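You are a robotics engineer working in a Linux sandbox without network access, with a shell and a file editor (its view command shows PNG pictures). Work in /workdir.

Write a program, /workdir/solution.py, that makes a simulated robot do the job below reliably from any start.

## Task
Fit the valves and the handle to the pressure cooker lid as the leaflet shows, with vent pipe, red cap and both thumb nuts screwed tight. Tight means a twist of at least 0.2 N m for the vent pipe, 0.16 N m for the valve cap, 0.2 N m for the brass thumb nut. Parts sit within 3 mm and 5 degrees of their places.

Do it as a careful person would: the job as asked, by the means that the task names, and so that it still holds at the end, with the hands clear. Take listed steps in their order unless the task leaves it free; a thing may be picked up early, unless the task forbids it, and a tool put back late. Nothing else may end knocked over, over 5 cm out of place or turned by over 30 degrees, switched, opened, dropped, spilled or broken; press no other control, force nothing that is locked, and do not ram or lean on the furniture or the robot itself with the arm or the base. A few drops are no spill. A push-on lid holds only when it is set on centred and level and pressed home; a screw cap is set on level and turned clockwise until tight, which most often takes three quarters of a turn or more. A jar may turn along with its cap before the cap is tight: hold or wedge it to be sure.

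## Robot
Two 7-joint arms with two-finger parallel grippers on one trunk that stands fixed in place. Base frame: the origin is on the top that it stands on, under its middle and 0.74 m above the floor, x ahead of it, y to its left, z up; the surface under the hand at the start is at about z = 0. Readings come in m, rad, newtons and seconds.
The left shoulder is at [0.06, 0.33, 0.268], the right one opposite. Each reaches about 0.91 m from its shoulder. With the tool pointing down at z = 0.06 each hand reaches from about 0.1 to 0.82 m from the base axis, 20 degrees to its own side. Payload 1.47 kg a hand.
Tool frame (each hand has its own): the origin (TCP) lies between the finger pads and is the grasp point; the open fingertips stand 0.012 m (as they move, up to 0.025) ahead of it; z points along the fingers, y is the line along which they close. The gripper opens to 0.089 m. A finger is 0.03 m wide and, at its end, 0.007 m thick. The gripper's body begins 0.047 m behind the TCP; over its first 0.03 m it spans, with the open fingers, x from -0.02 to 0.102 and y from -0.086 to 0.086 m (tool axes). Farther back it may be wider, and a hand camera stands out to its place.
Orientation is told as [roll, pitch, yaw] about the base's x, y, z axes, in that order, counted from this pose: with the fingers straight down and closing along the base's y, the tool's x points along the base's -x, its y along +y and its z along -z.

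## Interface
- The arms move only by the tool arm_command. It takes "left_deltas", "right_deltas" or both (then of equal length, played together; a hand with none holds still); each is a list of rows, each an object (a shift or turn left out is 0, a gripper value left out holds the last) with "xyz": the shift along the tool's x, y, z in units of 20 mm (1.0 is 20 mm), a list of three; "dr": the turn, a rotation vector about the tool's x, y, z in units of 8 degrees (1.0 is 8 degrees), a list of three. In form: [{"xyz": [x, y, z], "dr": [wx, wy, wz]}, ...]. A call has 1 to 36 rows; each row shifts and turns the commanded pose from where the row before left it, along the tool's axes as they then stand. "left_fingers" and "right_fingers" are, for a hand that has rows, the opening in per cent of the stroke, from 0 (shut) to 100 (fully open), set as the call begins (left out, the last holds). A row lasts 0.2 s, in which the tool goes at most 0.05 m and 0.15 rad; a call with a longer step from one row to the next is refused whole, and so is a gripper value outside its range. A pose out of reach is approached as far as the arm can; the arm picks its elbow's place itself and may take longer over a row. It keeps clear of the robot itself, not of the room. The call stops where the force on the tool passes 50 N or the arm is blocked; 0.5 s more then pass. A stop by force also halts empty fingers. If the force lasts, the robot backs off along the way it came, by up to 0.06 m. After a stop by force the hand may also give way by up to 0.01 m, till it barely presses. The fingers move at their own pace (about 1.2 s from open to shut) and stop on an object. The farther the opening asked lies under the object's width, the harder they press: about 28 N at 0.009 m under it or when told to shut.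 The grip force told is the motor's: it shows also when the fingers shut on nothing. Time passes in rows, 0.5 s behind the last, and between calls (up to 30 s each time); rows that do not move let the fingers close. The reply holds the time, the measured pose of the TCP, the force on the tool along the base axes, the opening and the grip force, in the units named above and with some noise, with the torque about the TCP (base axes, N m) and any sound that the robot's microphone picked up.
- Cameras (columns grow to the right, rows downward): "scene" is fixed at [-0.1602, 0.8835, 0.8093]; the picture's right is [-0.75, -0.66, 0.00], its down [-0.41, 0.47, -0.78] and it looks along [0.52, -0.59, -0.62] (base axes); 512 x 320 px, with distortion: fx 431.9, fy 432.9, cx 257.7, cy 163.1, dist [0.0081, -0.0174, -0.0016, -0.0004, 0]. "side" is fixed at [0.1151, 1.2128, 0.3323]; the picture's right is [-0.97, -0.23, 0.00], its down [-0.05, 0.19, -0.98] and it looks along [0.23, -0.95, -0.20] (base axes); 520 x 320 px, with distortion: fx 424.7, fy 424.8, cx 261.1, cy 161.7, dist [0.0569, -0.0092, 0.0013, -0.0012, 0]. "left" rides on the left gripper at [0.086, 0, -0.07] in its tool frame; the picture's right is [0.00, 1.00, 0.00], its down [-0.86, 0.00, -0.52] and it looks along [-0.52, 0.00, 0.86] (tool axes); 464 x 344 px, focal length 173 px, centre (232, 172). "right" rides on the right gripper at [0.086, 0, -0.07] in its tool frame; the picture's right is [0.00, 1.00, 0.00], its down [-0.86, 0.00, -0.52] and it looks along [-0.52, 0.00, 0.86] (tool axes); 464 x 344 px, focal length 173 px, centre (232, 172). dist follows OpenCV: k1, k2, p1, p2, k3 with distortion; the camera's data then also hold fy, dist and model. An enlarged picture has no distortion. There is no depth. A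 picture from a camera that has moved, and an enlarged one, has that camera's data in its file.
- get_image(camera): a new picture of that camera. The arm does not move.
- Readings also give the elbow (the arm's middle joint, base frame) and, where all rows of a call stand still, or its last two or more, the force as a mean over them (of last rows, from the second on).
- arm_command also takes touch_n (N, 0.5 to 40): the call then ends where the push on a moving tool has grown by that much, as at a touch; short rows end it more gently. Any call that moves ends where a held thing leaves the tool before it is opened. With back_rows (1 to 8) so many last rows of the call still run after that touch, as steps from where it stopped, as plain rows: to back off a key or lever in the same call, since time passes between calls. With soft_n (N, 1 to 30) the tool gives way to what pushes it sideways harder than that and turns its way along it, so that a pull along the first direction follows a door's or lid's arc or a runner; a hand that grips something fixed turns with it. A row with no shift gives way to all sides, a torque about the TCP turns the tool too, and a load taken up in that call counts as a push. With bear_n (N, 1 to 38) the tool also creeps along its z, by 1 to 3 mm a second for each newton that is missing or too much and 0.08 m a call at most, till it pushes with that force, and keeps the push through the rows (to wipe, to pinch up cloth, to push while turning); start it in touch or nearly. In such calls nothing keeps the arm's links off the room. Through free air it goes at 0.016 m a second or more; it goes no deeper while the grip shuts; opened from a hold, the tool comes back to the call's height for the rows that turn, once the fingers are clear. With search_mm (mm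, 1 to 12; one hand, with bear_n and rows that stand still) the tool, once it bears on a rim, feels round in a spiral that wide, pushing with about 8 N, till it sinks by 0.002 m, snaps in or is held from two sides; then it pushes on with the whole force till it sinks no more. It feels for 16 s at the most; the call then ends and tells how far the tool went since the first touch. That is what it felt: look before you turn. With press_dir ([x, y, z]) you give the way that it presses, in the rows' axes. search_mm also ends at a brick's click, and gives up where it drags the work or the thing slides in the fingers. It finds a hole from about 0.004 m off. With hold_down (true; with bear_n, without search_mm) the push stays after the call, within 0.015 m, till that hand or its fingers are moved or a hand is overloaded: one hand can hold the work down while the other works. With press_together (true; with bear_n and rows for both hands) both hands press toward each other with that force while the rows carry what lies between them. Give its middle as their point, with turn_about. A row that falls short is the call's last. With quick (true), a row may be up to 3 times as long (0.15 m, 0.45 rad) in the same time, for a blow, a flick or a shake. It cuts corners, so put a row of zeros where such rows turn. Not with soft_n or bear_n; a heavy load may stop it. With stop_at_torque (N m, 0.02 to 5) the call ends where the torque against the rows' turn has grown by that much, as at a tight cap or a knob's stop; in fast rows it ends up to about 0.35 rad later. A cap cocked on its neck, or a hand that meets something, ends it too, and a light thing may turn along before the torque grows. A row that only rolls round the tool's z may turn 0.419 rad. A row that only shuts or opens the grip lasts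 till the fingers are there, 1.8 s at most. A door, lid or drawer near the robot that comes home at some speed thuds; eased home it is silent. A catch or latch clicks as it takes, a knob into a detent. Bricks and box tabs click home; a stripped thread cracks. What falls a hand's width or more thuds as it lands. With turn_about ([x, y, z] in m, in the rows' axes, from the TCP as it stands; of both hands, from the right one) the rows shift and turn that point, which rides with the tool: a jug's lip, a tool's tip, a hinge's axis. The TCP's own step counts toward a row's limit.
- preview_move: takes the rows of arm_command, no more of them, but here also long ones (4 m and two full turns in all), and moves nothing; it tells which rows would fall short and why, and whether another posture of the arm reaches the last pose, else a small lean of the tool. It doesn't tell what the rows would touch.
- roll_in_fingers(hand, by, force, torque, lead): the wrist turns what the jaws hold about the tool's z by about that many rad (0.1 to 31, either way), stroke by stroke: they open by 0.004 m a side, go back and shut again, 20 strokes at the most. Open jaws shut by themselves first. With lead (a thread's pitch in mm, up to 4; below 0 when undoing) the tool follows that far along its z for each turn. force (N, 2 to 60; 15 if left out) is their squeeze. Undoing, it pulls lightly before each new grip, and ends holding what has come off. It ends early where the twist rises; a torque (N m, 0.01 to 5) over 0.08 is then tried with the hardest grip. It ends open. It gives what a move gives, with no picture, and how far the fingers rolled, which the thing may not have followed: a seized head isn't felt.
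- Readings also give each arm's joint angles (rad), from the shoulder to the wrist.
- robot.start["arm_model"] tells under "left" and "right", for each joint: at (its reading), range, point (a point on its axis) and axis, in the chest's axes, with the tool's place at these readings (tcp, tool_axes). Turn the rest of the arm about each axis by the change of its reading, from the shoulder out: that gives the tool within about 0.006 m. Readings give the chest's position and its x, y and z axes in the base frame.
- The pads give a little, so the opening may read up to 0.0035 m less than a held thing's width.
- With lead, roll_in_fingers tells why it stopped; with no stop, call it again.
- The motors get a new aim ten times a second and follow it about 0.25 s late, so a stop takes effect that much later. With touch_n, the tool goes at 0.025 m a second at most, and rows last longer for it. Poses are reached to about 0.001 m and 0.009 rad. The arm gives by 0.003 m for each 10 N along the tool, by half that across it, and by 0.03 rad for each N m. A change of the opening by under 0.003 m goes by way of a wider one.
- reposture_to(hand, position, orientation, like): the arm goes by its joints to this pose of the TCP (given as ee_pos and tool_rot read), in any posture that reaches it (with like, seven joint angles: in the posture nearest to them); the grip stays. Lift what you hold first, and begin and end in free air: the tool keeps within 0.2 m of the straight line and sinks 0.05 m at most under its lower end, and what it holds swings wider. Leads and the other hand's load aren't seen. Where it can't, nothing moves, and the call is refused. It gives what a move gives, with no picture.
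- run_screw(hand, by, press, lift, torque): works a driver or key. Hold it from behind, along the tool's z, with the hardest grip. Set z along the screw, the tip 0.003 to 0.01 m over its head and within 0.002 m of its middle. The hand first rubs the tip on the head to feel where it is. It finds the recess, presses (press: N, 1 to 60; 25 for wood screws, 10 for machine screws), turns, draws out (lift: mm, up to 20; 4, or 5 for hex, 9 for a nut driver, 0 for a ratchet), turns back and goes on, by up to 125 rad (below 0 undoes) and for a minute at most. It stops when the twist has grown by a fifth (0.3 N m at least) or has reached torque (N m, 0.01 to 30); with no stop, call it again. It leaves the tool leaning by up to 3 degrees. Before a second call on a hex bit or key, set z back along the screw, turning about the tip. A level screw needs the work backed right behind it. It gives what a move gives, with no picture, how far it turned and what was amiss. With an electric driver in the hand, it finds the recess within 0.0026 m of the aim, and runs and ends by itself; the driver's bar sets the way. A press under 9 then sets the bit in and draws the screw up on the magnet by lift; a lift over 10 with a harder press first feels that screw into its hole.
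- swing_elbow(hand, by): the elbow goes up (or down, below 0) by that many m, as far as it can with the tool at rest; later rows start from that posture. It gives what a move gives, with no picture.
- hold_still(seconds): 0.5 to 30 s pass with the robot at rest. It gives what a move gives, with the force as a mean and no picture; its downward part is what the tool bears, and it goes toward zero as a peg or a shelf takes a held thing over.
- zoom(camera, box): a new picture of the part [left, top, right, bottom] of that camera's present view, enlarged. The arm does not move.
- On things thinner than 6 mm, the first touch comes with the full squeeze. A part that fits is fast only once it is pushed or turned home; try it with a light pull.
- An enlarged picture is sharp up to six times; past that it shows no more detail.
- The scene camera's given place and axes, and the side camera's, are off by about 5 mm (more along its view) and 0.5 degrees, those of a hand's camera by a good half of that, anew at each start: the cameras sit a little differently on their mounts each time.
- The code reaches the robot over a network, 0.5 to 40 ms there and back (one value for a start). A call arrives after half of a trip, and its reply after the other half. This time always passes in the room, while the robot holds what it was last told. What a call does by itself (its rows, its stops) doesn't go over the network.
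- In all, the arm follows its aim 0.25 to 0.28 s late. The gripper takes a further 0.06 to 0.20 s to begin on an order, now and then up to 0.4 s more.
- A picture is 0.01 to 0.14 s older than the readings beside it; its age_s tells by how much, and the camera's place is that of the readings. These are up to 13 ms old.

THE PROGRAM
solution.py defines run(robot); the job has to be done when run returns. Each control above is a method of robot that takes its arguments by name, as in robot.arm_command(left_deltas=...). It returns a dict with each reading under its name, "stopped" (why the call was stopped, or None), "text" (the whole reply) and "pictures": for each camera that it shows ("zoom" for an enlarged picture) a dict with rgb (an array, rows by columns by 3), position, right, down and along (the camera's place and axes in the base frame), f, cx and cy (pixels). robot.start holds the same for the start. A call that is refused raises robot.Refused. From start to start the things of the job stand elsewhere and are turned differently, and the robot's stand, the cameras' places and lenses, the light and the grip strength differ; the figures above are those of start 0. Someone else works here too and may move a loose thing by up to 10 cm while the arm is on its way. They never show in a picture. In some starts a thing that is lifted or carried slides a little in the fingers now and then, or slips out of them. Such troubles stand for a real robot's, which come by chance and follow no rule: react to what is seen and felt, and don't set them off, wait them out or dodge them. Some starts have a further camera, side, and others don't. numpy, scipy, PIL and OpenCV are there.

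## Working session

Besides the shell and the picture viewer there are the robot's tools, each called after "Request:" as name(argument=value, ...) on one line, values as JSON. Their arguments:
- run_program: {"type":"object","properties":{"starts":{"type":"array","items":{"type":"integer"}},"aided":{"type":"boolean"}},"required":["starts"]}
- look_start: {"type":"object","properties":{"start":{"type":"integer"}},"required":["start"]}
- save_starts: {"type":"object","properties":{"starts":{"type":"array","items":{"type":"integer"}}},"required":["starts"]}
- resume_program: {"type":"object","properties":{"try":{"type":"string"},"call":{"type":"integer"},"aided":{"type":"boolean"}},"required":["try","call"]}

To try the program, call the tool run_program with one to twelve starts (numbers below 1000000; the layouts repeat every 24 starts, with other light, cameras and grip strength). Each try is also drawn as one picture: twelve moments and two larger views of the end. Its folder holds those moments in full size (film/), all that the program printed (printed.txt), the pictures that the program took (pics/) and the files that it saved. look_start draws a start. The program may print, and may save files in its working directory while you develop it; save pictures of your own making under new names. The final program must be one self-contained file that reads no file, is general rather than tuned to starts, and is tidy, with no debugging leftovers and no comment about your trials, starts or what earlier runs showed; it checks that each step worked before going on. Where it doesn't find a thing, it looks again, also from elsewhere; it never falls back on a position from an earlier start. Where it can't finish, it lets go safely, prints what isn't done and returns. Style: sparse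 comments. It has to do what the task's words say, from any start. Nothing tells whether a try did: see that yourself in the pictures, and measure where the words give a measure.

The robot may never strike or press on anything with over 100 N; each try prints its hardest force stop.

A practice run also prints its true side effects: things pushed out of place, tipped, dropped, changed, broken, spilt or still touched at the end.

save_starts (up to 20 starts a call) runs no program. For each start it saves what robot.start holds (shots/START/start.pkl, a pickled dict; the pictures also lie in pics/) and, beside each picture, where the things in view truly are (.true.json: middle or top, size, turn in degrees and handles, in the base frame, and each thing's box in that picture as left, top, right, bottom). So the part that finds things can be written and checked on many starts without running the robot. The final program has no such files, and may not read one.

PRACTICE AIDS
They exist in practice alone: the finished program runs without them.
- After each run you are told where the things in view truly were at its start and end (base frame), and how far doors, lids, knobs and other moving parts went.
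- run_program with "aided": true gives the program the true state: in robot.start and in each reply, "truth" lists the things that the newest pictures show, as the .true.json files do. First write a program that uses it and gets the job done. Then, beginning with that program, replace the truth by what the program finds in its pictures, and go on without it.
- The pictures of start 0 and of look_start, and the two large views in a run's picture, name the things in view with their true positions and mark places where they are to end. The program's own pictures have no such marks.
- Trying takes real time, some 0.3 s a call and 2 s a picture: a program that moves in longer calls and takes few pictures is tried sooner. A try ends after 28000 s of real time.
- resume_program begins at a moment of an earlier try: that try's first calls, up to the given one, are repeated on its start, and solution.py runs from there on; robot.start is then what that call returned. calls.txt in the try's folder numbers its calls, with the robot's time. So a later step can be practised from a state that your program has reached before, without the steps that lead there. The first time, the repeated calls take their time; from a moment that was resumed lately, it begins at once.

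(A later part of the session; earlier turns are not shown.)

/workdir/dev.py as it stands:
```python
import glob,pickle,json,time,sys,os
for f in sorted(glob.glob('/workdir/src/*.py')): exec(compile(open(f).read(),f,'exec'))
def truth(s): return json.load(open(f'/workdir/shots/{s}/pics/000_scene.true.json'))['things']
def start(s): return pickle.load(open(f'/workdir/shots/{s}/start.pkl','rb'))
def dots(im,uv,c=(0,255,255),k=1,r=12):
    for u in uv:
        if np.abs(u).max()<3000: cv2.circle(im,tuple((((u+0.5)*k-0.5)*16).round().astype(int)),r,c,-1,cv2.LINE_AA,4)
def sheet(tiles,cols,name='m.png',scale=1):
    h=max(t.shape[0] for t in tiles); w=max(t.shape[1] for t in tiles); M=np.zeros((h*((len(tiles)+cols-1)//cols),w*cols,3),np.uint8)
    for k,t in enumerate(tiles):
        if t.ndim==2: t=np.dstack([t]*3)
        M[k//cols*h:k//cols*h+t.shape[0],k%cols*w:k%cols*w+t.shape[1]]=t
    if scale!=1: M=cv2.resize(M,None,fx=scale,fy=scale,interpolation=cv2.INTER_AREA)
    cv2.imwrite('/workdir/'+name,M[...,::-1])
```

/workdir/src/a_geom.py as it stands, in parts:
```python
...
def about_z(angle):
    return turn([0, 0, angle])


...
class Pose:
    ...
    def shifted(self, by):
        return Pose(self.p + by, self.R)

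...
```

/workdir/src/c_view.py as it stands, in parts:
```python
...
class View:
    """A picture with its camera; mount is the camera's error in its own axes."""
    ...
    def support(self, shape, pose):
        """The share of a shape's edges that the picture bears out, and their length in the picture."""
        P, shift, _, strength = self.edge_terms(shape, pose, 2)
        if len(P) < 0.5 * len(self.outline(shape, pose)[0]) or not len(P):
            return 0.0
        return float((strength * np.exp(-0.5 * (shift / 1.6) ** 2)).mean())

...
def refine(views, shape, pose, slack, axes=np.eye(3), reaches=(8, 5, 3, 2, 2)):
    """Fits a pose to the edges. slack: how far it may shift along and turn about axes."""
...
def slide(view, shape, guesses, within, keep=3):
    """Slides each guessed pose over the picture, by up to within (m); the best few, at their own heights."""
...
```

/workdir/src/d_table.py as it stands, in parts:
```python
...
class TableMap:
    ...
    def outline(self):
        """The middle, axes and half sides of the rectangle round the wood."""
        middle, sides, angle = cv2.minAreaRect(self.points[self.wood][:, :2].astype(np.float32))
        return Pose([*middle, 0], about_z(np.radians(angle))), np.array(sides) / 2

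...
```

```bash
cd /workdir; cat src/c_view.py src/d_table.py
```

```text
# ---------------------------------------------------------------- pictures

class View:
    """A picture with its camera; mount is the camera's error in its own axes."""

    def __init__(self, picture, mount=Pose()):
        self.rgb = picture["rgb"]
        self.size = np.array(self.rgb.shape[1::-1])
        self.f = np.array([picture["f"], picture.get("fy", picture["f"])])
        self.centre = np.array([picture["cx"], picture["cy"]]) - 0.5
        self.dist = np.array(picture.get("dist", np.zeros(5)))
        axes = np.c_[picture["right"], picture["down"], picture["along"]]
        self.told = Pose(picture["position"], Rotation.from_matrix(axes).as_matrix())
        self.pose = self.told @ mount
        self.log = np.log(self.rgb.astype(np.float32) + 20)
        self.smooth = cv2.GaussianBlur(self.log, (0, 0), 1.0)
        self.blind = np.zeros(self.rgb.shape[:2], np.uint8)

    def bend(self, xy):
        r2 = np.minimum((xy ** 2).sum(-1, keepdims=True), 1)
        return 1 + r2 * (self.dist[0] + r2 * self.dist[1])

    def depth(self, P):
        return (P - self.pose.p) @ self.pose.axis

    def pixel(self, P):
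        d = (P - self.pose.p) @ self.pose.R
        xy = d[..., :2] / np.maximum(d[..., 2:], 1e-6)
        return self.centre + self.f * xy * self.bend(xy)

    def on_level(self, uv, z):
        xy = (np.asarray(uv) - self.centre) / self.f
        xy = xy / self.bend(xy)
        ray = np.concatenate([xy, np.ones_like(xy[..., :1])], -1) @ self.pose.R.T
        return self.pose.p + ray * (z - self.pose.p[2]) / np.minimum(ray[..., 2:], -1e-3)

    def shows(self, uv, border=0):
        i = np.clip(uv, 0, self.size - 1).round().astype(int)
        within = ((uv >= border) & (uv <= self.size - 1 - border)).all(-1)
        return within & (self.blind[i[..., 1], i[..., 0]] == 0)

    def sample(self, image, uv):
        uv = np.clip(uv, -1e4, 1e4).astype(np.float32)
        grid = uv if uv.ndim == 3 else uv[None]
        values = cv2.remap(image, grid[..., 0], grid[..., 1], cv2.INTER_LINEAR, borderMode=cv2.BORDER_REPLICATE)
        return values if uv.ndim == 3 else values[0]

    def outline(self, shape, pose):
        """A shape's edges in the world and in the picture, with their normals there."""
        P, T = shape.contour(pose.inverse()(self.pose.p))
        P = pose(P)
        uv = self.pixel(P)
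        t = unit(self.pixel(P + 1e-4 * T @ pose.R.T) - uv)
        return P, uv, np.c_[-t[:, 1], t[:, 0]]

    def nearest_edges(self, uv, normal, reach):
        offsets = np.arange(-reach - 1, reach + 1.1, 0.5)
        values = self.sample(self.smooth, uv[:, None] + offsets[:, None] * normal[:, None])
        slope = np.linalg.norm(values[:, 2:] - values[:, :-2], axis=2)
        before, here, after = slope[:, :-2], slope[:, 1:-1], slope[:, 2:]
        offsets = offsets[2:-2]
        merit = np.sqrt(here) * ((here >= before) & (here >= after)) * np.exp(-0.5 * (offsets / reach) ** 2)
        pick = np.arange(len(uv)), merit.argmax(1)
        bow = np.minimum(before[pick] - 2 * here[pick] + after[pick], -1e-6)
        found = merit[pick] > 0
        shift = offsets[pick[1]] + found * 0.25 * (before[pick] - after[pick]) / bow
        return shift, found * np.clip((here[pick] - 0.015) / 0.06, 0, 1)

    def edge_terms(self, shape, pose, reach):
        """For each edge point: where it is, its error in pixels, the error's gradient and a weight."""
        P, uv, normal = self.outline(shape, pose)
        shown = self.shows(uv, 2)
        if shown.sum() < 8:
            return np.zeros((0, 3)), np.zeros(0), np.zeros((0, 3)), np.zeros(0)
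        P, uv, normal = P[shown], uv[shown], normal[shown]
        shift, strength = self.nearest_edges(uv, normal, reach)
        gradient = np.stack([((self.pixel(P + d) - uv) * normal).sum(1) for d in np.eye(3) * 1e-5], 1) / 1e-5
        return P, shift, gradient, strength

    def support(self, shape, pose):
        """The share of a shape's edges that the picture bears out, and their length in the picture."""
        P, shift, _, strength = self.edge_terms(shape, pose, 2)
        if len(P) < 0.5 * len(self.outline(shape, pose)[0]) or not len(P):
            return 0.0
        return float((strength * np.exp(-0.5 * (shift / 1.6) ** 2)).mean())

    def edge_maps(self, step):
        """Edge strength in eight directions, at one pixel in step."""
        small = cv2.resize(cv2.GaussianBlur(self.log, (0, 0), 0.5 * step), None, fx=1 / step, fy=1 / step,
                           interpolation=cv2.INTER_AREA)
        gx, gy = cv2.Sobel(small, -1, 1, 0) / 8, cv2.Sobel(small, -1, 0, 1) / 8
        along = [np.linalg.norm(gx * np.cos(a) + gy * np.sin(a), axis=2) for a in np.arange(8) * np.pi / 8]
        maps = [np.tanh(np.maximum(along[k] - along[k - 4], 0) / 0.07) for k in range(8)]
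        return np.array([m - 0.6 * cv2.blur(m, (9, 9)) for m in maps], np.float32)


def solve_weighted(J, error, weight, prior, x, reach):
    """A robust least-squares step from x, drawn toward zero by prior."""
    step = np.zeros(len(x))
    for _ in range(4):
        w = weight / (1 + ((error - J @ step) / max(0.7, reach / 3)) ** 2)
        step = np.linalg.solve(J.T @ (w[:, None] * J) + np.diag(prior), J.T @ (w * error) - prior * x)
    return step


def refine(views, shape, pose, slack, axes=np.eye(3), reaches=(8, 5, 3, 2, 2)):
    """Fits a pose to the edges. slack: how far it may shift along and turn about axes."""
    x, start, pivot = np.zeros(6), pose, pose(shape.middle)
    prior = 1 / np.maximum(slack, 1e-5) ** 2
    for reach in reaches:
        P, shift, gradient, strength = (np.concatenate(a) for a in
                                        zip(*[v.edge_terms(shape, pose, reach) for v in views]))
        if len(P) < 8:
            break
        J = np.c_[gradient @ axes, np.cross(P - pose(shape.middle), gradient) @ axes]
        x += solve_weighted(J, shift, strength * 40 / len(P), prior, x, reach)
        R = turn(axes @ x[3:]) @ start.R
        pose = Pose(pivot + axes @ x[:3] - R @ shape.middle, R)
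    return pose


def slide(view, shape, guesses, within, keep=3):
    """Slides each guessed pose over the picture, by up to within (m); the best few, at their own heights."""
    scale = view.f[0] / view.depth(guesses[0](shape.middle))
    step = int(np.clip(round(scale * min(shape.reach, 0.02) / 25), 1, 3))
    span = int(np.clip(within * scale / step, 2, view.size[0] / step))
    maps = np.pad(view.edge_maps(step), ((0, 0), (2 * span, 2 * span), (2 * span, 2 * span)))
    rated = []
    for guess in guesses:
        _, uv, normal = view.outline(shape, guess)
        cells = ((uv + 0.5) / step - 0.5).round().astype(int) + span
        bins = (np.arctan2(normal[:, 1], normal[:, 0]) * 8 / np.pi).round().astype(int) % 8
        total = np.zeros((2 * span + 1, 2 * span + 1), np.float32)
        for (u, v), k in zip(cells, bins):
            if 0 <= u < maps.shape[2] - 2 * span and 0 <= v < maps.shape[1] - 2 * span:
                total += maps[k, v:v + 2 * span + 1, u:u + 2 * span + 1]
        _, best, _, at = cv2.minMaxLoc(total)
        middle = guess(shape.middle)
        moved = view.on_level(view.pixel(middle) + (np.array(at) - span) * step, middle[2])
        rated.append((best / (len(uv) + 20), guess.shifted(moved - middle)))
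    return [pose for _, pose in sorted(rated, key=lambda r: -r[0])[:keep]]


# ---------------------------------------------------------------- the table from above

def chroma(rgb, blur=0.7):
    """Log ratios red/green and green/blue."""
    log = np.log(cv2.GaussianBlur(rgb.astype(np.float32), (0, 0), blur) + 8)
    return log[..., :2] - log[..., 1:]


def wood_and_grey(view):
    """The chroma of the table and of colourless things in a wide picture."""
    c = chroma(view.rgb).reshape(-1, 2)
    level = np.percentile(c[:, 0], 95) - 0.12
    for _ in range(5):
        wood, grey = np.median(c[c[:, 0] > level], axis=0), np.median(c[c[:, 0] <= level], axis=0)
        level = 0.55 * wood[0] + 0.45 * grey[0]
    return wood, grey


class TableMap:
    """Where pictures have shown bare wood."""
    CELL = 0.005
    LOW = np.array([-0.8, -1.3])
    COUNT = (420, 520)

    def __init__(self):
        cells = np.stack(np.meshgrid(*map(np.arange, self.COUNT), indexing="ij"), -1)
        self.points = np.dstack([self.LOW + cells * self.CELL, np.zeros(self.COUNT)])
        self.wood = np.zeros(self.COUNT, bool)
        self.other = np.zeros(self.COUNT, bool)

    def add(self, view):
        wood, grey = wood_and_grey(view)
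        if wood[0] - grey[0] < 0.15:
            return
        uv = view.pixel(self.points)
        ray = unit(self.points - view.pose.p)
        shown = view.shows(uv, 1) & (ray[..., 2] < -0.3) & (ray @ view.pose.axis > 0.4)
        woody = view.sample(chroma(view.rgb)[..., 0], uv) > 0.55 * wood[0] + 0.45 * grey[0]
        self.other |= shown & ~woody
        found = cv2.morphologyEx((shown & woody).astype(np.uint8), cv2.MORPH_OPEN, np.ones((5, 5)))
        _, labels, stats, _ = cv2.connectedComponentsWithStats(found)
        self.wood |= (found > 0) & (stats[labels, cv2.CC_STAT_AREA] * self.CELL ** 2 > 0.02)

    def outline(self):
        """The middle, axes and half sides of the rectangle round the wood."""
        middle, sides, angle = cv2.minAreaRect(self.points[self.wood][:, :2].astype(np.float32))
        return Pose([*middle, 0], about_z(np.radians(angle))), np.array(sides) / 2

    def match(self, covered, bare, inset):
        """The place, at least inset within the table, that best suits a pattern of covered and bare cells."""
        frame, half = self.outline()
        box = tuple(slice(i.min(), i.max() + 1) for i in np.nonzero(self.wood))
        wood, points = self.wood[box].astype(np.float32), self.points[box]
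        hidden = (self.other & ~self.wood)[box].astype(np.float32)
        covered, bare = covered / covered.sum(), bare / bare.sum()
        rating = (cv2.filter2D(wood, -1, bare - 2 * covered, borderType=cv2.BORDER_CONSTANT)
                  + cv2.filter2D(hidden, -1, covered, borderType=cv2.BORDER_CONSTANT))
        rating[(np.abs(frame.inverse()(points)[..., :2]) > half - inset).any(-1)] = -1
        best = np.unravel_index(rating.argmax(), rating.shape)
        return rating[best], points[best].copy()

    def offsets(self, half):
        steps = np.arange(-half, half + 1) * self.CELL
        return np.stack(np.meshgrid(steps, steps, indexing="ij"), -1)

    def lid(self):
        r = np.linalg.norm(self.offsets(40), axis=2)
        return self.match(r < LID.radius, (r > LID.radius + 0.008) & (r < LID.radius + 0.04), 0.14)

    def leaflet(self, lid):
        """The leaflet's stand, which faces the lid; y points to its back."""
        rated = [(-1, Pose())]
        square = heading(self.outline()[0].R[:, 0]) + np.arange(4)[:, None] * np.pi / 2
        for yaw in (square + np.radians(np.arange(-15, 16, 3))).ravel():
            R = about_z(yaw)
            x, y = np.moveaxis(self.offsets(54) @ R[:2, :2], -1, 0)
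            stand = (np.abs(x) < 0.21) & (np.abs(y) < 0.096)
            beside = (np.abs(x) < 0.24) & (y > -0.126) & (y < -0.06) & ~stand
            rating, place = self.match(stand & (y < 0), beside, 0.05)
            if (place - lid) @ R[:, 1] > 0.2:
                rated.append((rating, Pose(place, R)))
        return max(rated, key=lambda r: r[0])
```

```bash
cd /workdir; cat src/e_body.py src/f_room.py src/g_arm.py
```

```text
# ---------------------------------------------------------------- the robot's body

HAND_CAMERA = Pose([0.086, 0, -0.07], np.c_[[0, 1, 0], unit(np.array([-0.856, 0, -0.517])),
                                            unit(np.array([-0.517, 0, 0.856]))])
STROKE = 0.089


def fingertip(width):
    """How far the fingertips stand ahead of the TCP."""
    return np.interp(width, [0, 0.013, 0.022, 0.031, 0.045, 0.062, 0.089],
                     [0.0243, 0.0254, 0.0254, 0.0248, 0.0235, 0.0206, 0.0124])


def beads(a, b, radius, count):
    a, b = np.array([*a, radius]), np.array([*b, radius])
    return a + np.arange(count)[:, None] / (count - 1) * (b - a)


@cache
def finger_balls(width):
    """Balls (x, y, z, r) in the tool frame that fill the fingers."""
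    tip, half, out = fingertip(width), width / 2, []
    for side in -1, 1:
        for back, r in (0.0035, 0.0035), (0.010, 0.0038), (0.018, 0.0045), (0.027, 0.006), (0.037, 0.007):
            y = side * (half + r)
            out.append(beads([r - 0.015, y, tip - back], [0.015 - r, y, tip - back], r, 5 if r < 0.005 else 3))
    return np.vstack(out)


@cache
def hand_balls(width):
    """The same for knuckles, body, camera and wrist."""
    tip, half = fingertip(width), width / 2
    out = [beads([0.086, 0, -0.072], [0.04, 0, -0.12], 0.022, 4), beads([0, 0, -0.13], [0, 0, -0.26], 0.047, 4),
           beads([-0.05, 0, -0.09], [-0.05, 0, -0.12], 0.027, 2)]
    for side in -1, 1:
        out += [beads([0, side * (half + 0.016), tip - 0.055], [0, side * (half + 0.026), tip - 0.075], 0.018, 3),
                beads([0, side * (half + 0.026), tip - 0.075], [0, side * 0.035, -0.085], 0.018, 3),
                [[0, side * 0.016, -0.087, 0.038]]]
    return np.vstack(out)


MAST = np.vstack([beads([0, 0, 0.02], [0, 0, 0.07], 0.05, 3), beads([0.03, 0, 0.1], [-0.09, 0, 0.1], 0.04, 5),
                  beads([0, 0, 0.11], [-0.17, 0, 0.75], 0.028, 18), beads([-0.17, 0, 0.8], [-0.05, 0, 0.95], 0.1, 3)])


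def placed(pose, balls):
    return np.c_[pose(balls[:, :3]), balls[:, 3]]


def ball_gap(a, b):
    return (cdist(a[:, :3], b[:, :3]) - a[:, 3:] - b[:, 3]).min()


class Chain:
    """The kinematics of an arm."""

    def __init__(self, model, chest):
        self.at, self.range = np.array(model["at"]), np.array(model["range"])
        self.points, self.axes = chest(model["point"]), unit(np.array(model["axis"]) @ chest.R.T)
        self.tool = chest @ Pose(model["tcp"], Rotation.from_matrix(np.array(model["tool_axes"]).T).as_matrix())
        self.cross = np.array([np.cross(np.eye(3), a) for a in self.axes])
        self.shoulder = self.points[0]
        foot = self.shoulder * [1, 1, 0]
        self.column = np.vstack([beads(foot + 0.02 * UP, foot + 0.28 * UP, 0.05, 11), [[*(foot - 0.03 * UP), 0.072]]])

    def forward(self, q):
        """The tool's pose, and a point on each joint's axis and its direction."""
        a = (np.asarray(q) - self.at)[:, None, None]
        turns = np.eye(3) + np.sin(a) * self.cross + (1 - np.cos(a)) * self.cross @ self.cross
        R, t, points, axes = np.eye(3), np.zeros(3), [], []
        for point, axis, step in zip(self.points, self.axes, turns):
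            points.append(R @ point + t)
            axes.append(R @ axis)
            R = R @ step
            t = points[-1] - R @ point
        return Pose(t, R) @ self.tool, np.array(points), np.array(axes)

    def inverse(self, goal, q=None, swivel=0.0):
        """Joints for a tool pose, near q or else with the elbow up; None if there are none."""
        away = goal.p - 0.247 * goal.axis - self.shoulder
        if np.linalg.norm(away) > 0.725:
            return None
        if q is None:
            far = np.linalg.norm(away[:2])
            q = [np.sign(self.axes[0, 2]) * heading(away), 3 * far - 1.3, swivel, 3.6 - 3.3 * far, 0, 0.9, 0]
            q[6] = self.spin_for(q, goal)
        q, free = np.array(q, float), [0, 1, 3, 4, 5, 6]
        for _ in range(30):
            pose, points, axes = self.forward(q)
            error = np.r_[goal.p - pose.p, 0.3 * cv2.Rodrigues(goal.R @ pose.R.T)[0].ravel()]
            if np.linalg.norm(error) < 3e-4:
                q = wrap(q)
                return q if ((q > self.range[:, 0] + 0.05) & (q < self.range[:, 1] - 0.05)).all() else None
            J = np.vstack([np.cross(axes, pose.p - points).T, 0.3 * axes.T])[:, free]
            step = J.T @ np.linalg.solve(J @ J.T + 1e-4 * np.eye(6), error)
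            q[free] += step * min(1, 0.5 / np.abs(step).max())
        return None

    def spin_for(self, q, goal):
        pose, _, axes = self.forward(q)
        return np.sign(axes[6] @ pose.axis) * heading(pose.R.T @ goal.R[:, 0])

    def links(self, q):
        """The tool's pose and balls for the upper arm and for the forearm."""
        pose, (shoulder, _, upper, elbow, wrist, _, flange), axes = self.forward(q)
        up, out = unit(upper - shoulder), axes[4] * np.sign(axes[4] @ (wrist - elbow))
        axes = axes * np.sign(axes[0, 2])
        bend, root = shoulder + 0.07 * axes[1], wrist - 0.24 * out
        upper_arm = [beads(bend, bend + 0.1 * up, 0.052, 3), beads(shoulder + 0.16 * up, elbow, 0.052, 4)]
        forearm = [beads(elbow - 0.065 * axes[3], root - 0.04 * axes[3], 0.05, 3),
                   beads(root, wrist - 0.12 * out, 0.046, 3),
                   beads(wrist - 0.09 * out - 0.04 * axes[5], wrist - 0.06 * axes[5], 0.042, 3),
                   beads(wrist, flange - 0.097 * pose.axis, 0.044, 3)]
        return pose, np.vstack(upper_arm), np.vstack(forearm)


# ---------------------------------------------------------------- what stands where

class Thing:
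    def __init__(self, kind, pose):
        self.kind, self.pose = kind, pose
        self.shape = BOARD if kind == "board" else SHAPES[kind]

    @property
    def middle(self):
        return self.pose(self.shape.middle)


class Room:
    LEAFLET = np.array([[x, y, z] for x in (-0.21, 0.21) for y, z in ((-0.097, 0), (0.097, 0), (0.05, 0.265))])

    def __init__(self):
        self.map = TableMap()
        self.table, self.half, self.walls = Pose(), np.ones(2), []
        self.lid = self.leaflet = None
        self.loose = []
        self.on_lid = dict(ON_LID)

    def read_map(self):
        """Takes table, lid and leaflet from the map; tells whether they were plain to see."""
        if self.map.wood.sum() * self.map.CELL ** 2 < 0.1:
            return False
        self.table, self.half = self.map.outline()
        lid_rating, lid = self.map.lid()
        leaflet_rating, self.leaflet = self.map.leaflet(lid)
        self.lid = self.lid or Pose(lid)
        self.walls = []
        for k, side in (0, -1), (0, 1), (1, -1), (1, 1):
            normal = side * self.table.R[:, k]
            # Only the side that the leaflet faces is taken to be open.
            if normal @ self.leaflet.R[:, 1] > -0.7:
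                edge = max(normal @ self.table.p + self.half[k], 0.06 * normal[0] + 0.33 * abs(normal[1]) + 0.07)
                self.walls.append((normal, edge + 0.05))
        return min(lid_rating, leaflet_rating) > 1.5

    def on_table(self, P, inset=0.0):
        return (np.abs(self.table.inverse()(P)[..., :2]) < self.half - inset).all(-1)

    def solids(self, skip=()):
        out = [(t.shape, t.pose) for t in self.loose if t not in skip]
        if self.lid:
            out += [(LID, self.lid)] + [(s, self.lid @ p) for name, (s, p) in self.on_lid.items() if name not in skip]
        return out

    def gap_to_things(self, balls, skip=()):
        """The gap from balls to the table and all on it but the leaflet."""
        gap = (balls[:, 2] - balls[:, 3]).min()
        if gap < 0.16:
            for shape, pose in self.solids(skip):
                near = np.linalg.norm(balls[:, :3] - pose(shape.middle), axis=1) - balls[:, 3] < shape.reach + gap
                if near.any():
                    gap = min(gap, (shape.distance((balls[near, :3] - pose.p) @ pose.R) - balls[near, 3]).min())
        return gap

    def gap_to_leaflet(self, balls):
        if self.leaflet is None:
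            return (balls[:, 2] - balls[:, 3]).min() - 0.19
        x, y, z = self.leaflet.inverse()(balls[:, :3]).T
        faces = np.c_[np.abs(x) - 0.21, -0.874 * (y + 0.097) + 0.485 * z, y - 0.097, z - 0.265]
        return (faces.max(1) - balls[:, 3]).min()

    def gap_to_walls(self, balls):
        return min([(offset - balls[:, :3] @ normal - balls[:, 3]).min() for normal, offset in self.walls] + [1.0])

    def level(self, spot):
        """The height of what a part would rest on there."""
        if np.linalg.norm((spot - self.lid.p)[:2]) < LID.radius:
            return LID.height
        for board in (t for t in self.loose if t.kind == "board"):
            local = board.pose.inverse()(spot)[:2]
            under = ((local > BOARD.low[:, :2]) & (local < BOARD.high[:, :2])).all(1)
            if under.any():
                return BOARD.high[under, 2].max()
        return 0.0


# ---------------------------------------------------------------- an arm

class Arm:
    def __init__(self, robot, side, room, readings):
        self.robot, self.side, self.room, self.readings = robot, side, room, readings
        chest = Pose(readings["chest position"], np.array(readings["chest axes"]).T)
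        self.chain = Chain(readings["arm_model"][side], chest)
        self.other = None
        self.mount, self.calibrated = Pose(), False
        self.wood, self.grey = wood_and_grey(View(readings["pictures"][side]))
        self.load = None  # a Thing whose pose is in the tool frame

    def call(self, control, **arguments):
        reply = getattr(self.robot, control)(**arguments)
        self.readings.update(reply)
        note(self, control, arguments, reply)
        return reply

    @property
    def pose(self):
        R = Rotation.from_euler("xyz", self.readings[self.side + "_tool_rot"]).as_matrix()
        return Pose(self.readings[self.side + "_ee_pos"], R @ TOOL_DOWN)

    @property
    def q(self):
        return np.array(self.readings[self.side + "_joint angles"])

    @property
    def width(self):
        return self.readings[self.side + "_gripper_width"]

    def command(self, rows, **options):
        return self.call("arm_command", **{self.side + "_deltas": rows}, **options)

    def move(self, goal, step=0.02, **options):
        """Goes in a straight line; tells why it stopped short, if it did."""
        start = self.pose
        shift, spin = goal.p - start.p, turn_of(start.R.T @ goal.R)
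        count = int(np.clip(np.ceil(max(np.linalg.norm(shift) / step, np.linalg.norm(spin) / 0.1)), 1, 36))
        rows = [{"xyz": ((start.R @ turn(spin * k / count)).T @ shift / count / 0.02).tolist(),
                 "dr": (spin / count / np.radians(8)).tolist()} for k in range(count)]
        return self.command(rows, **options)["stopped"]

    def settle(self, goal, point=(0, 0, 0), within=0.5 * MM, tries=4):
        """Corrects until a point of the tool, seen from above, is where goal has it."""
        points = np.atleast_2d(point)
        for attempt in range(tries):
            error = self.pose(points) - goal(points)
            if np.linalg.norm(error[:, :2], axis=1).max() < within and np.abs(error[:, 2]).max() < 1.2 * MM:
                return
            gain = 1 if attempt == 0 else 0.7
            now = self.pose
            self.move(Pose(now.p + gain * (goal.p - now.p), turn(gain * turn_of(goal.R @ now.R.T)) @ now.R))

    def fingers(self, width):
        self.command([{}], **{self.side + "_fingers": float(np.clip(100 * width / STROKE, 0, 100))})

    def rest(self):
        self.call("hold_still", seconds=0.5)

    def look(self, at=None, radius=0.0):
        """A picture from the hand, enlarged round a point if one is given."""
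        if at is None:
            return View(self.call("get_image", camera=self.side)["pictures"][self.side], self.mount)
        x, y, z = (self.pose @ HAND_CAMERA @ self.mount).inverse()(at)
        z = max(z, 0.02)
        half = np.array([1.35, 1]) * np.clip(173 * radius * np.linalg.norm([x, y, z]) / z ** 2, 29, 171)
        middle = np.clip([232 + 173 * x / z, 172 + 173 * y / z], half, [464, 344] - half)
        box = np.r_[middle - half, middle + half].round().astype(int).tolist()
        return View(self.call("zoom", camera=self.side, box=box)["pictures"]["zoom"], self.mount)

    def balls(self, q=None, width=None):
        pose, upper, fore = self.chain.links(self.q if q is None else q)
        width = round(self.width if width is None else width, 3)
        return np.vstack([upper, fore, placed(pose, hand_balls(width)), placed(pose, finger_balls(width)[::4])])

    def room_for_hand(self, pose, width, skip=()):
        """Spare clearance of the hand alone at a pose."""
        hand, fingers = (placed(pose, f(round(width, 3))) for f in (hand_balls, finger_balls))
        both = np.vstack([hand, fingers])
        fixed = np.vstack([MAST, self.chain.column, self.other.chain.column])
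        return min(self.room.gap_to_things(fingers, skip), self.room.gap_to_things(hand, skip) - 0.004,
                   self.room.gap_to_leaflet(both) - 0.02, self.room.gap_to_walls(both), ball_gap(both, fixed) - 0.003)

    def room_for_links(self, q):
        """Spare clearance of the links from all but the other arm's moving links."""
        pose, upper, fore = self.chain.links(q)
        links = np.vstack([upper[3:], fore])
        hand = placed(pose, hand_balls(0.05))
        return min(self.room.gap_to_walls(links), self.room.gap_to_leaflet(links) - 0.025,
                   (links[:, 2] - links[:, 3]).min() - 0.1,
                   ball_gap(links, np.vstack([MAST, self.other.chain.column])) - 0.005,
                   ball_gap(fore[6:], self.chain.column), ball_gap(hand, np.vstack([upper, fore[:6]])))

    def room_in_transit(self, q, others):
        pose = self.chain.forward(q)[0]
        tips = placed(pose, finger_balls(round(self.width, 3))[::4])
        if self.load:
            tips = np.vstack([tips, np.c_[(pose @ self.load.pose)(self.load.shape.corners),
                                          np.zeros(len(self.load.shape.corners))]])
        gap = min(self.room_for_links(q), self.room_for_hand(pose, self.width), self.room.gap_to_things(tips) - 0.02,
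                  self.room.gap_to_leaflet(tips) - 0.03,
                  ball_gap(tips, np.vstack([MAST, self.chain.column, self.other.chain.column])) - 0.005)
        return gap if others is None else min(gap, ball_gap(self.balls(q), others) - 0.02)

    def postures(self, poses):
        """Joints for poses that follow each other in short straight moves, and what they cost; or None."""
        for swivel in 0, 0.5, -0.5:
            q, found, gap = None, [], 1.0
            for pose in poses:
                q = self.chain.inverse(pose, q, swivel)
                if q is None or abs(q[6]) > 2.65 or (found and np.abs(q - found[-1]).max() > 1.8):
                    return None
                found.append(q)
                gap = min(gap, self.room_for_links(q))
                if gap < 0:
                    break
            else:
                q = np.array(found)
                cost = (0.08 * (q[:, 6] ** 2).max() + 3 * max(0, q[:, 3].max() - 2.6) + 2 * max(0, 0.7 - q[:, 3].min())
                        + 10 * max(0, 0.05 - gap) + abs(swivel))
                return found, cost
        return None

    @staticmethod
    def between(a, b):
        return np.linspace(a, b, 2 + int(np.abs((b - a) * [1, 1, 1, 1, 0.6, 0.6, 0.3]).max() / 0.04))

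    def route(self, goal, others=None):
        """Postures that lead to goal in clear joint moves."""
        start = self.q
        floor = min(0, self.room_in_transit(start, others), self.room_in_transit(goal, others)) - 0.002

        def clear(path):
            steps = np.vstack([self.between(a, b) for a, b in zip([start] + path, path)])
            return all(self.room_in_transit(q, others) >= floor for q in np.vstack([steps[::5], steps]))

        def raised(q, height):
            pose = self.chain.forward(q)[0]
            inward = unit((self.chain.shoulder - pose.p) * [1, 1, 0])
            for pull in 0, 0.05, 0.1:
                higher = self.chain.inverse(pose.shifted(UP * max(0, height - pose.p[2]) + pull * inward), q)
                if higher is not None:
                    return higher
            return q

        if clear([goal]):
            return [goal]
        for height in 0.17, 0.25, 0.34, 0.42:
            a, b = raised(start, height), raised(goal, height)
            for path in [a, goal], [b, goal], [a, b, goal]:
                if clear(path):
                    return path
        random = np.random.default_rng(0)
        for _ in range(300):
            a, b = (raised(q, random.uniform(0.1, 0.4)) for q in (start, goal))
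            via = a + random.uniform(0, 1, 7) * (b - a) + random.normal(0, 0.3, 7) * [1, 1, 0.5, 1, 0.3, 0, 1]
            via[5] += (via[1] - a[1]) + (via[3] - a[3]) - (via[5] - a[5])
            if (via > self.chain.range[:, 0] + 0.1).all() and (via < self.chain.range[:, 1] - 0.1).all():
                if self.room_in_transit(via, others) >= floor and clear([a, via, b, goal]):
                    return [a, via, b, goal]
        raise Failed(f"no clear way for the {self.side} arm")

    def follow(self, path, last=None):
        for goal in path:
            start = self.q
            if np.abs(goal - start).max() < 0.004:
                continue
            trace = np.array([self.chain.forward(q)[0].p for q in np.linspace(start, goal, 9)])
            legs = int(np.ceil(np.linalg.norm(np.diff(trace, axis=0), axis=1).sum() / 0.35 + 1e-6))
            for k, q in enumerate(np.linspace(start, goal, legs + 1)[1:], 1):
                pose = last if last and goal is path[-1] and k == legs else self.chain.forward(q)[0]
                turns = Rotation.from_matrix(pose.R @ TOOL_DOWN).as_euler("xyz")
                try:
                    reply = self.call("reposture_to", hand=self.side, position=pose.p.tolist(),
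                                      orientation=turns.tolist(), like=q.tolist())
                except self.robot.Refused as refusal:
                    raise Failed(f"the {self.side} arm can't go there: {refusal}")
                if reply["stopped"]:
                    raise Failed(reply["stopped"])

    def travel(self, pose, q, then=()):
        """Goes to a pose through free air, with the other arm out of the way of that and of the postures then."""
        path = self.route(q)
        swept = [p for a, b in zip([self.q] + path, path) for p in self.between(a, b)[::2]]
        self.other.make_way(np.vstack([self.balls(p) for p in swept + [q] + list(then)]))
        self.follow(path, pose)

    def make_way(self, balls):
        if ball_gap(self.balls(), balls) > 0.045:
            return
        rated = []
        for azimuth in np.radians(np.arange(-150, 151, 15)):
            for radius, height in (0.3, 0.36), (0.42, 0.36), (0.3, 0.2), (0.42, 0.2):
                spot = self.chain.shoulder * [1, 1, 0] + about_z(azimuth) @ [radius, 0, height]
                q = self.chain.inverse(tool_pose(spot, azimuth + np.pi))
                if q is not None and self.room_in_transit(q, None) > 0.01:
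                    q[6] = np.clip(self.q[6], -1.6, 1.6)
                    gap = ball_gap(self.balls(q), balls)
                    if gap > 0.005 and self.room_in_transit(q, None) > 0:
                        rated.append((min(gap, 0.2) - 0.01 * np.abs(q - self.q).max(), q))
        for _, q in sorted(rated, key=lambda r: -r[0])[:5]:
            try:
                return self.follow(self.route(q, self.other.balls()))
            except Failed:
                continue
        if ball_gap(self.balls(), balls) < 0.005:
            raise Failed(f"the {self.side} arm can't make way")
```

View /workdir/start0/pics/000_scene.png

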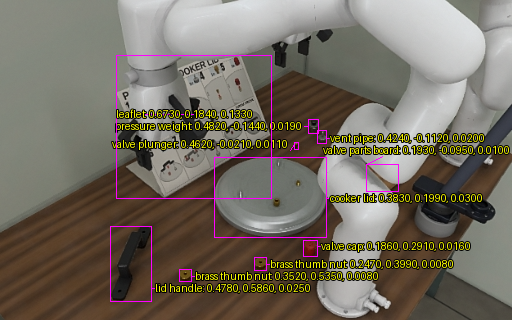

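```bash
cd /workdir; cat base.py t1.py; cat mont.py; ls runs runs/007_start2 runs/007_start2/pics | head -80; cat shots/2/pics/000_scene.true.json | head -c 3500
```

```text
import numpy as np, cv2
from scipy.spatial.transform import Rotation as Rot
R0=np.diag([-1.,1.,-1.])
def rot(rpy): return Rot.from_euler('xyz',rpy).as_matrix()@R0
def down(yaw,pitch=0.): return rot([0,pitch,yaw])
class Bot:
    def __init__(s,robot):
        s.r=robot; s.last=dict(robot.start)
    def call(s,name,**k):
        r=getattr(s.r,name)(**k)
        s.last.update({a:b for a,b in r.items() if a not in('pictures',)})
        return r
    def pose(s,h): return np.array(s.last[h+'_ee_pos']),rot(s.last[h+'_tool_rot'])
    def rows(s,p0,Ra,p1,Rb,step=0.04,astep=0.14):
        w=Rot.from_matrix(Ra.T@Rb).as_rotvec()
        n=max(1,int(np.ceil(max(np.linalg.norm(p1-p0)/step,np.linalg.norm(w)/astep))))
        out=[]
        for i in range(n):
            R=Ra@Rot.from_rotvec(w*i/n).as_matrix()
            out.append({'xyz':(R.T@(p1-p0)/n/0.02).tolist(),'dr':(w/n/np.radians(8)).tolist()})
        return out
    def move(s,h,p,R=None,step=0.04,**k):
        p0,Ra=s.pose(h)
        if R is None: R=Ra
        rows=s.rows(p0,Ra,np.array(p,float),R,step)
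        while rows:
            r=s.call('arm_command',**{h+'_deltas':rows[:36]},**k); rows=rows[36:]
            if r['stopped']: print('STOP',r['stopped']); break
        q,Q=s.pose(h)
        print('move',h,np.round(p,4),'err',np.round((q-p)*1000,1),np.round(Rot.from_matrix(Q@R.T).as_rotvec(),3))
        return r
def project(c,P):
    d=np.asarray(P,float)-c['position']
    z=d@c['along']
    return np.stack([c['cx']+c['f']*(d@c['right'])/z,c['cy']+c.get('fy',c['f'])*(d@c['down'])/z],-1)
import pickle,time
LOG=[]
def zoom_at(b,cam,P,half,tag):
    p,R=b.pose(cam)
    c={'position':p+R@[0.086,0,-0.07],'right':R@[0,1,0],'down':R@[-0.8563,0,-0.5165],'along':R@[-0.5165,0,0.8563],'f':172.8,'cx':232,'cy':172}
    u,v=project(c,P); d=(np.array(P)-c['position'])@c['along']; h=max(28.7,half*c['f']/d)
    r=b.call('zoom',camera=cam,box=[int(u-h*1.35),int(v-h),int(u+h*1.35),int(v+h)])
    LOG.append((tag,cam,p,R,r['pictures']['zoom']))
def rep(b,C,h,p,R,q3=0):
    sg=-1 if h=='left' else 1
    base=C.pt[0]; az=np.arctan2(p[1]-base[1],p[0]-base[0])
    q=C.ik(np.array(p),R,[sg*az,0.3,q3,1.7,0,1.2,0])
    if q is None: print('no ik'); return False
    q=(q+np.pi)%(2*np.pi)-np.pi
    try:
        r=b.call('reposture_to',hand=h,position=list(p),orientation=rpy(R),like=q.tolist())
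        if r['stopped']: print(r['stopped'])
        b.call('hold_still',seconds=0.5)
        return True
    except b.r.Refused as e: print('refused',e,p)
def run(robot):
    b=Bot(robot); h='right'; t0=time.time()
    T={x['name']:x for x in robot.start['truth']}
    print(robot.start['truth'][0])
    C=Chain(robot.start['arm_model'][h],np.array(robot.start['chest position']))
    CL=Chain(robot.start['arm_model']['left'],np.array(robot.start['chest position']))
    rep(b,CL,'left',[0.25,0.12,0.45],down(0))
    L=np.array([0.388,-0.136,0.03]); a=np.radians(131); Rz=np.array([[np.cos(a),-np.sin(a),0],[np.sin(a),np.cos(a),0],[0,0,1]])
    items=[('pipe',[0.604,-0.312,0.02]),('weight',[0.684,-0.399,0.019]),('plunger',[0.637,-0.506,0.011]),('washer',[0.536,-0.401,0.018]),('cap',[0.348,-0.401,0.016]),
      ('stub',L+Rz@[-0.05,0.05,0.007]),('seat',L+Rz@[0.05,0.05,0.007]),('studA',L+Rz@[-0.085,-0.05,0.015])]
    for name,P in items:
        P=np.array(P)
        for yaw,pitch,dz in ((-3.4,0,0.08),(1.3,0,0.08),(-1.6,0,0.08),(-1.6,-0.75,0.08)):
            R=down(yaw,pitch)
            if pitch: P2=P+[0,0,0.025]
            else: P2=P
            if pitch and name in('weight','stub','seat','studA'): R=down(1.0,pitch)
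            if pitch and name in('weight',): R=down(0.9,pitch)
            if pitch and name in('studA',): R=down(2.2,pitch)
            if pitch: rep(b,C,h,P2-R[:,2]*dz+[0,0,0.06],R)
            if rep(b,C,h,P2-R[:,2]*dz,R): zoom_at(b,h,P,0.028,name)
            if pitch: rep(b,C,h,P+[0,0,0.17],down(-1.6))
    for yaw in (-1.6,-3.4,1.3):
        rep(b,C,h,L+[0,0,0.15],down(yaw)); zoom_at(b,h,L,0.16,'lid')
    rep(b,C,h,[0.5,-0.45,0.2],down(-1.6))
    h='left'
    for name,P,half in (('handle',[0.164,0.057,0.025],0.085),('nut',[0.142,-0.067,0.008],0.028)):
        for yaw,pitch,dz in ((0.56,0,0.12),(3.7,0,0.12),(2.13,0,0.12)):
            R=down(yaw,pitch)
            if rep(b,CL,h,np.array(P)-R[:,2]*dz,R): zoom_at(b,h,P,half,name)
    pickle.dump(LOG,open('close2.pkl','wb')); print(time.time()-t0)
import sys
from PIL import Image
out=sys.argv[1]; cols=int(sys.argv[2]); ims=[Image.open(f).convert('RGB') for f in sys.argv[3:]]
w=max(i.width for i in ims); h=max(i.height for i in ims)
M=Image.new('RGB',(w*cols,h*((len(ims)+cols-1)//cols)))
for k,i in enumerate(ims): M.paste(i,((k%cols)*w,(k//cols)*h))
M.save(out)
runs:
003_start0
004_start0
005_start0
006_start0
007_start2

runs/007_start2:
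calls.txt
close2.pkl
film
film.png
pics
printed.txt
solution.py

runs/007_start2/pics:
000_left.json
000_left.png
000_right.json
000_right.png
000_scene.json
000_scene.png
000_side.json
000_side.png
006_zoom.json
006_zoom.png
009_zoom.json
009_zoom.png
013_zoom.json
013_zoom.png
019_zoom.json
019_zoom.png
025_zoom.json
025_zoom.png
028_zoom.json
028_zoom.png
032_zoom.json
032_zoom.png
038_zoom.json
038_zoom.png
044_zoom.json
044_zoom.png
048_zoom.json
048_zoom.png
052_zoom.json
052_zoom.png
058_zoom.json
058_zoom.png
064_zoom.json
064_zoom.png
067_zoom.json
067_zoom.png
071_zoom.json
071_zoom.png
077_zoom.json
077_zoom.png
083_zoom.json
083_zoom.png
086_zoom.json
086_zoom.png
090_zoom.json
090_zoom.png
096_zoom.json
096_zoom.png
102_zoom.json
102_zoom.png
105_zoom.json
105_zoom.png
109_zoom.json
109_zoom.png
115_zoom.json
115_zoom.png
121_zoom.json
121_zoom.png
124_zoom.json
124_zoom.png
128_zoom.json
128_zoom.png
134_zoom.json
{"time_s": 0.0, "things": [{"name": "cooker lid", "centre": [0.388, -0.136, 0.03], "size": [0.304, 0.304, 0.06], "yaw": 131.0, "tilt": 0, "foot_top_z": [0.0, 0.06], "box": [242, 137, 339, 213]}, {"name": "fibre washer", "centre": [0.536, -0.401, 0.018], "size": [0.026, 0.026, 0.004], "yaw": -47.0, "tilt": 0, "foot_top_z": [0.016, 0.02], "box": [220, 232, 230, 241]}, {"name": "pressure weight", "centre": [0.684, -0.399, 0.019], "size": [0.032, 0.032, 0.037], "yaw": -72.0, "tilt": 0, "foot_top_z": [0.0, 0.037], "box": [238, 280, 251, 297]}, {"name": "valve plunger", "centre": [0.637, -0.506, 0.011], "size": [0.013, 0.013, 0.022], "yaw": -51.0, "tilt": 0, "foot_top_z": [0.0, 0.023], "box": [193, 283, 200, 290]}, {"name": "lid handle", "centre": [0.164, 0.057, 0.025], "size": [0.208, 0.03, 0.05], "yaw": 122.0, "tilt": 0, "foot_top_z": [0.0, 0.05], "box":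 [293, 98, 326, 132]}, {"name": "vent pipe", "centre": [0.604, -0.312, 0.02], "size": [0.027, 0.027, 0.039], "yaw": -118.0, "tilt": 0, "foot_top_z": [0.0, 0.039], "box": [260, 242, 270, 254]}, {"name": "valve cap", "centre": [0.348, -0.401, 0.016], "size": [0.028, 0.028, 0.031], "yaw": -19.0, "tilt": 0, "foot_top_z": [0.0, 0.031], "box": [200, 179, 211, 192]}, {"name": "brass thumb nut", "centre": [0.142, -0.067, 0.008], "size": [0.026, 0.025, 0.015], "yaw": 15.0, "tilt": 0, "foot_top_z": [0.0, 0.015], "box": [274, 115, 281, 122]}, {"name": "brass thumb nut", "centre": [0.196, -0.229, 0.008], "size": [0.026, 0.025, 0.015], "yaw": 2.0, "tilt": 0, "foot_top_z": [0.0, 0.015], "box": [238, 135, 245, 143]}, {"name": "leaflet", "centre": [0.586, 0.099, 0.133], "size": [0.42, 0.193, 0.265], "yaw": -45.0, "tilt": 0, "foot_top_z": [0.0, 0.265], "box": [341, 90, 450, 272]}, {"name": "valve parts board", "centre": [0.547, -0.453, 0.01], "size": [0.15, 0.11, 0.02], "yaw": -47.0, "tilt": 0, "foot_top_z": [0.0, 0.02], "box": [174, 219, 239, 283]}]}
```

```bash
cd /workdir; cat > t.py <<'EOF'
exec(open('dev.py').read())
L=pickle.load(open('runs/007_start2/close2.pkl','rb'))
T={t['name']:t for t in truth(2)}
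names={'pipe':('vent pipe','vent pipe'),'weight':('weight','pressure weight'),'plunger':('plunger','valve plunger'),'washer':('washer','fibre washer'),'cap':('cap','valve cap'),'handle':('handle','lid handle')}
tiles=[]
for tag,h,p,R,pic in L:
    if tag in names: k,n=names[tag]; t=T[n]
    elif tag=='nut': k='nut'; t=truth(2)[7]
    else: continue
    v=View(pic); sh=SHAPES[k]
    g=Pose([*t['centre'][:2],t['foot_top_z'][0]],about_z(np.radians(t['yaw'])))
    t0=time.time()
    g2=slide(v,sh,[g.shifted([0.004,-0.006,0])],0.015)[0]
    t1=time.time()
    f=refine([v],sh,g2,np.array([.005,.005,1e-5,1e-5,1e-5,0.05 if k=='handle' else 1e-5]))
    print(tag,np.round((g2.p-g.p)*1000,1),np.round((f.p-g.p)*1000,1),round(v.support(sh,f),2),round(t1-t0,3),round(time.time()-t1,3))
    im=v.rgb.copy(); dots(im,v.outline(sh,f)[1]); tiles.append(im)
sheet(tiles,5,scale=0.8)
EOF
python3 t.py
```

```text
pipe [3.6 1.4 0. ] [ 4.1  1.  -0. ] 0.79 0.042 0.044
pipe [ 0.5 -3.9  0. ] [ 0.6 -3.9 -0. ] 0.84 0.03 0.034
pipe [-1.7  4.   0. ] [-1.8  4.  -0. ] 0.81 0.026 0.033
pipe [-1.4  7.7  0. ] [-1.7  7.7 -0. ] 0.63 0.028 0.037
weight [3.5 0.8 0. ] [ 3.8  0.5 -0. ] 0.8 0.027 0.038
weight [ 0.5 -3.8  0. ] [ 0.3 -4.3 -0. ] 0.75 0.026 0.034
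weight [-2.3  4.8  0. ] [-1.9  3.8 -0. ] 0.78 0.027 0.037
weight [-3.7 -7.3  0. ] [-4.  -7.1 -0. ] 0.4 0.029 0.035
plunger [ 4.3  1.5 -0. ] [ 4.5  1.5 -0. ] 0.86 0.028 0.033
plunger [ 1.1 -3.4 -0. ] [ 1.1 -3.7 -0. ] 0.82 0.028 0.032
plunger [-0.7  4.8 -0. ] [-0.9  4.5 -0. ] 0.86 0.022 0.03
plunger [-1.4  7.8 -0. ] [-1.5  8.7 -0. ] 0.69 0.023 0.036
washer [4.  0.6 0. ] [ 4.4  0.6 -0. ] 0.78 0.025 0.025
washer [ 1. -4. -0.] [ 0.9 -4.5 -0. ] 0.76 0.026 0.023
washer [-1.8  4.2  0. ] [-1.3  4.1 -0. ] 0.72 0.021 0.026
washer [-1.4  7.6  0. ] [-1.8  8.3 -0. ] 0.58 0.014 0.025
cap [4.  0.7 0. ] [ 4.4  0.5 -0. ] 0.77 0.02 0.026
cap [ 0.3 -4.4 -0. ] [ 0.6 -4.4  0. ] 0.75 0.022 0.026
cap [-1.3  4.2  0. ] [-1.5  3.8  0. ] 0.81 0.021 0.03
cap [-1.9  7.5  0. ] [-1.3  7.7 -0. ] 0.5 0.019 0.023
handle [ 0.9 -0.9  0. ] [ 1.  -0.1  0. ] 0.67 0.053 0.093
handle [-2.  -0.4 -0. ] [-1.3 -0.8  0. ] 0.65 0.055 0.092
handle [-0.7 -0.2  0. ] [-1.   1.7  0. ] 0.8 0.042 0.085
nut [ 0.5 -0.3  0. ] [ 0.9 -0.4  0. ] 0.72 0.021 0.023
nut [-2.4 -0.7  0. ] [-1.7 -0.8 -0. ] 0.78 0.018 0.022
nut [-0.5  1.2  0. ] [-0.4  1.  -0. ] 0.7 0.019 0.02
```

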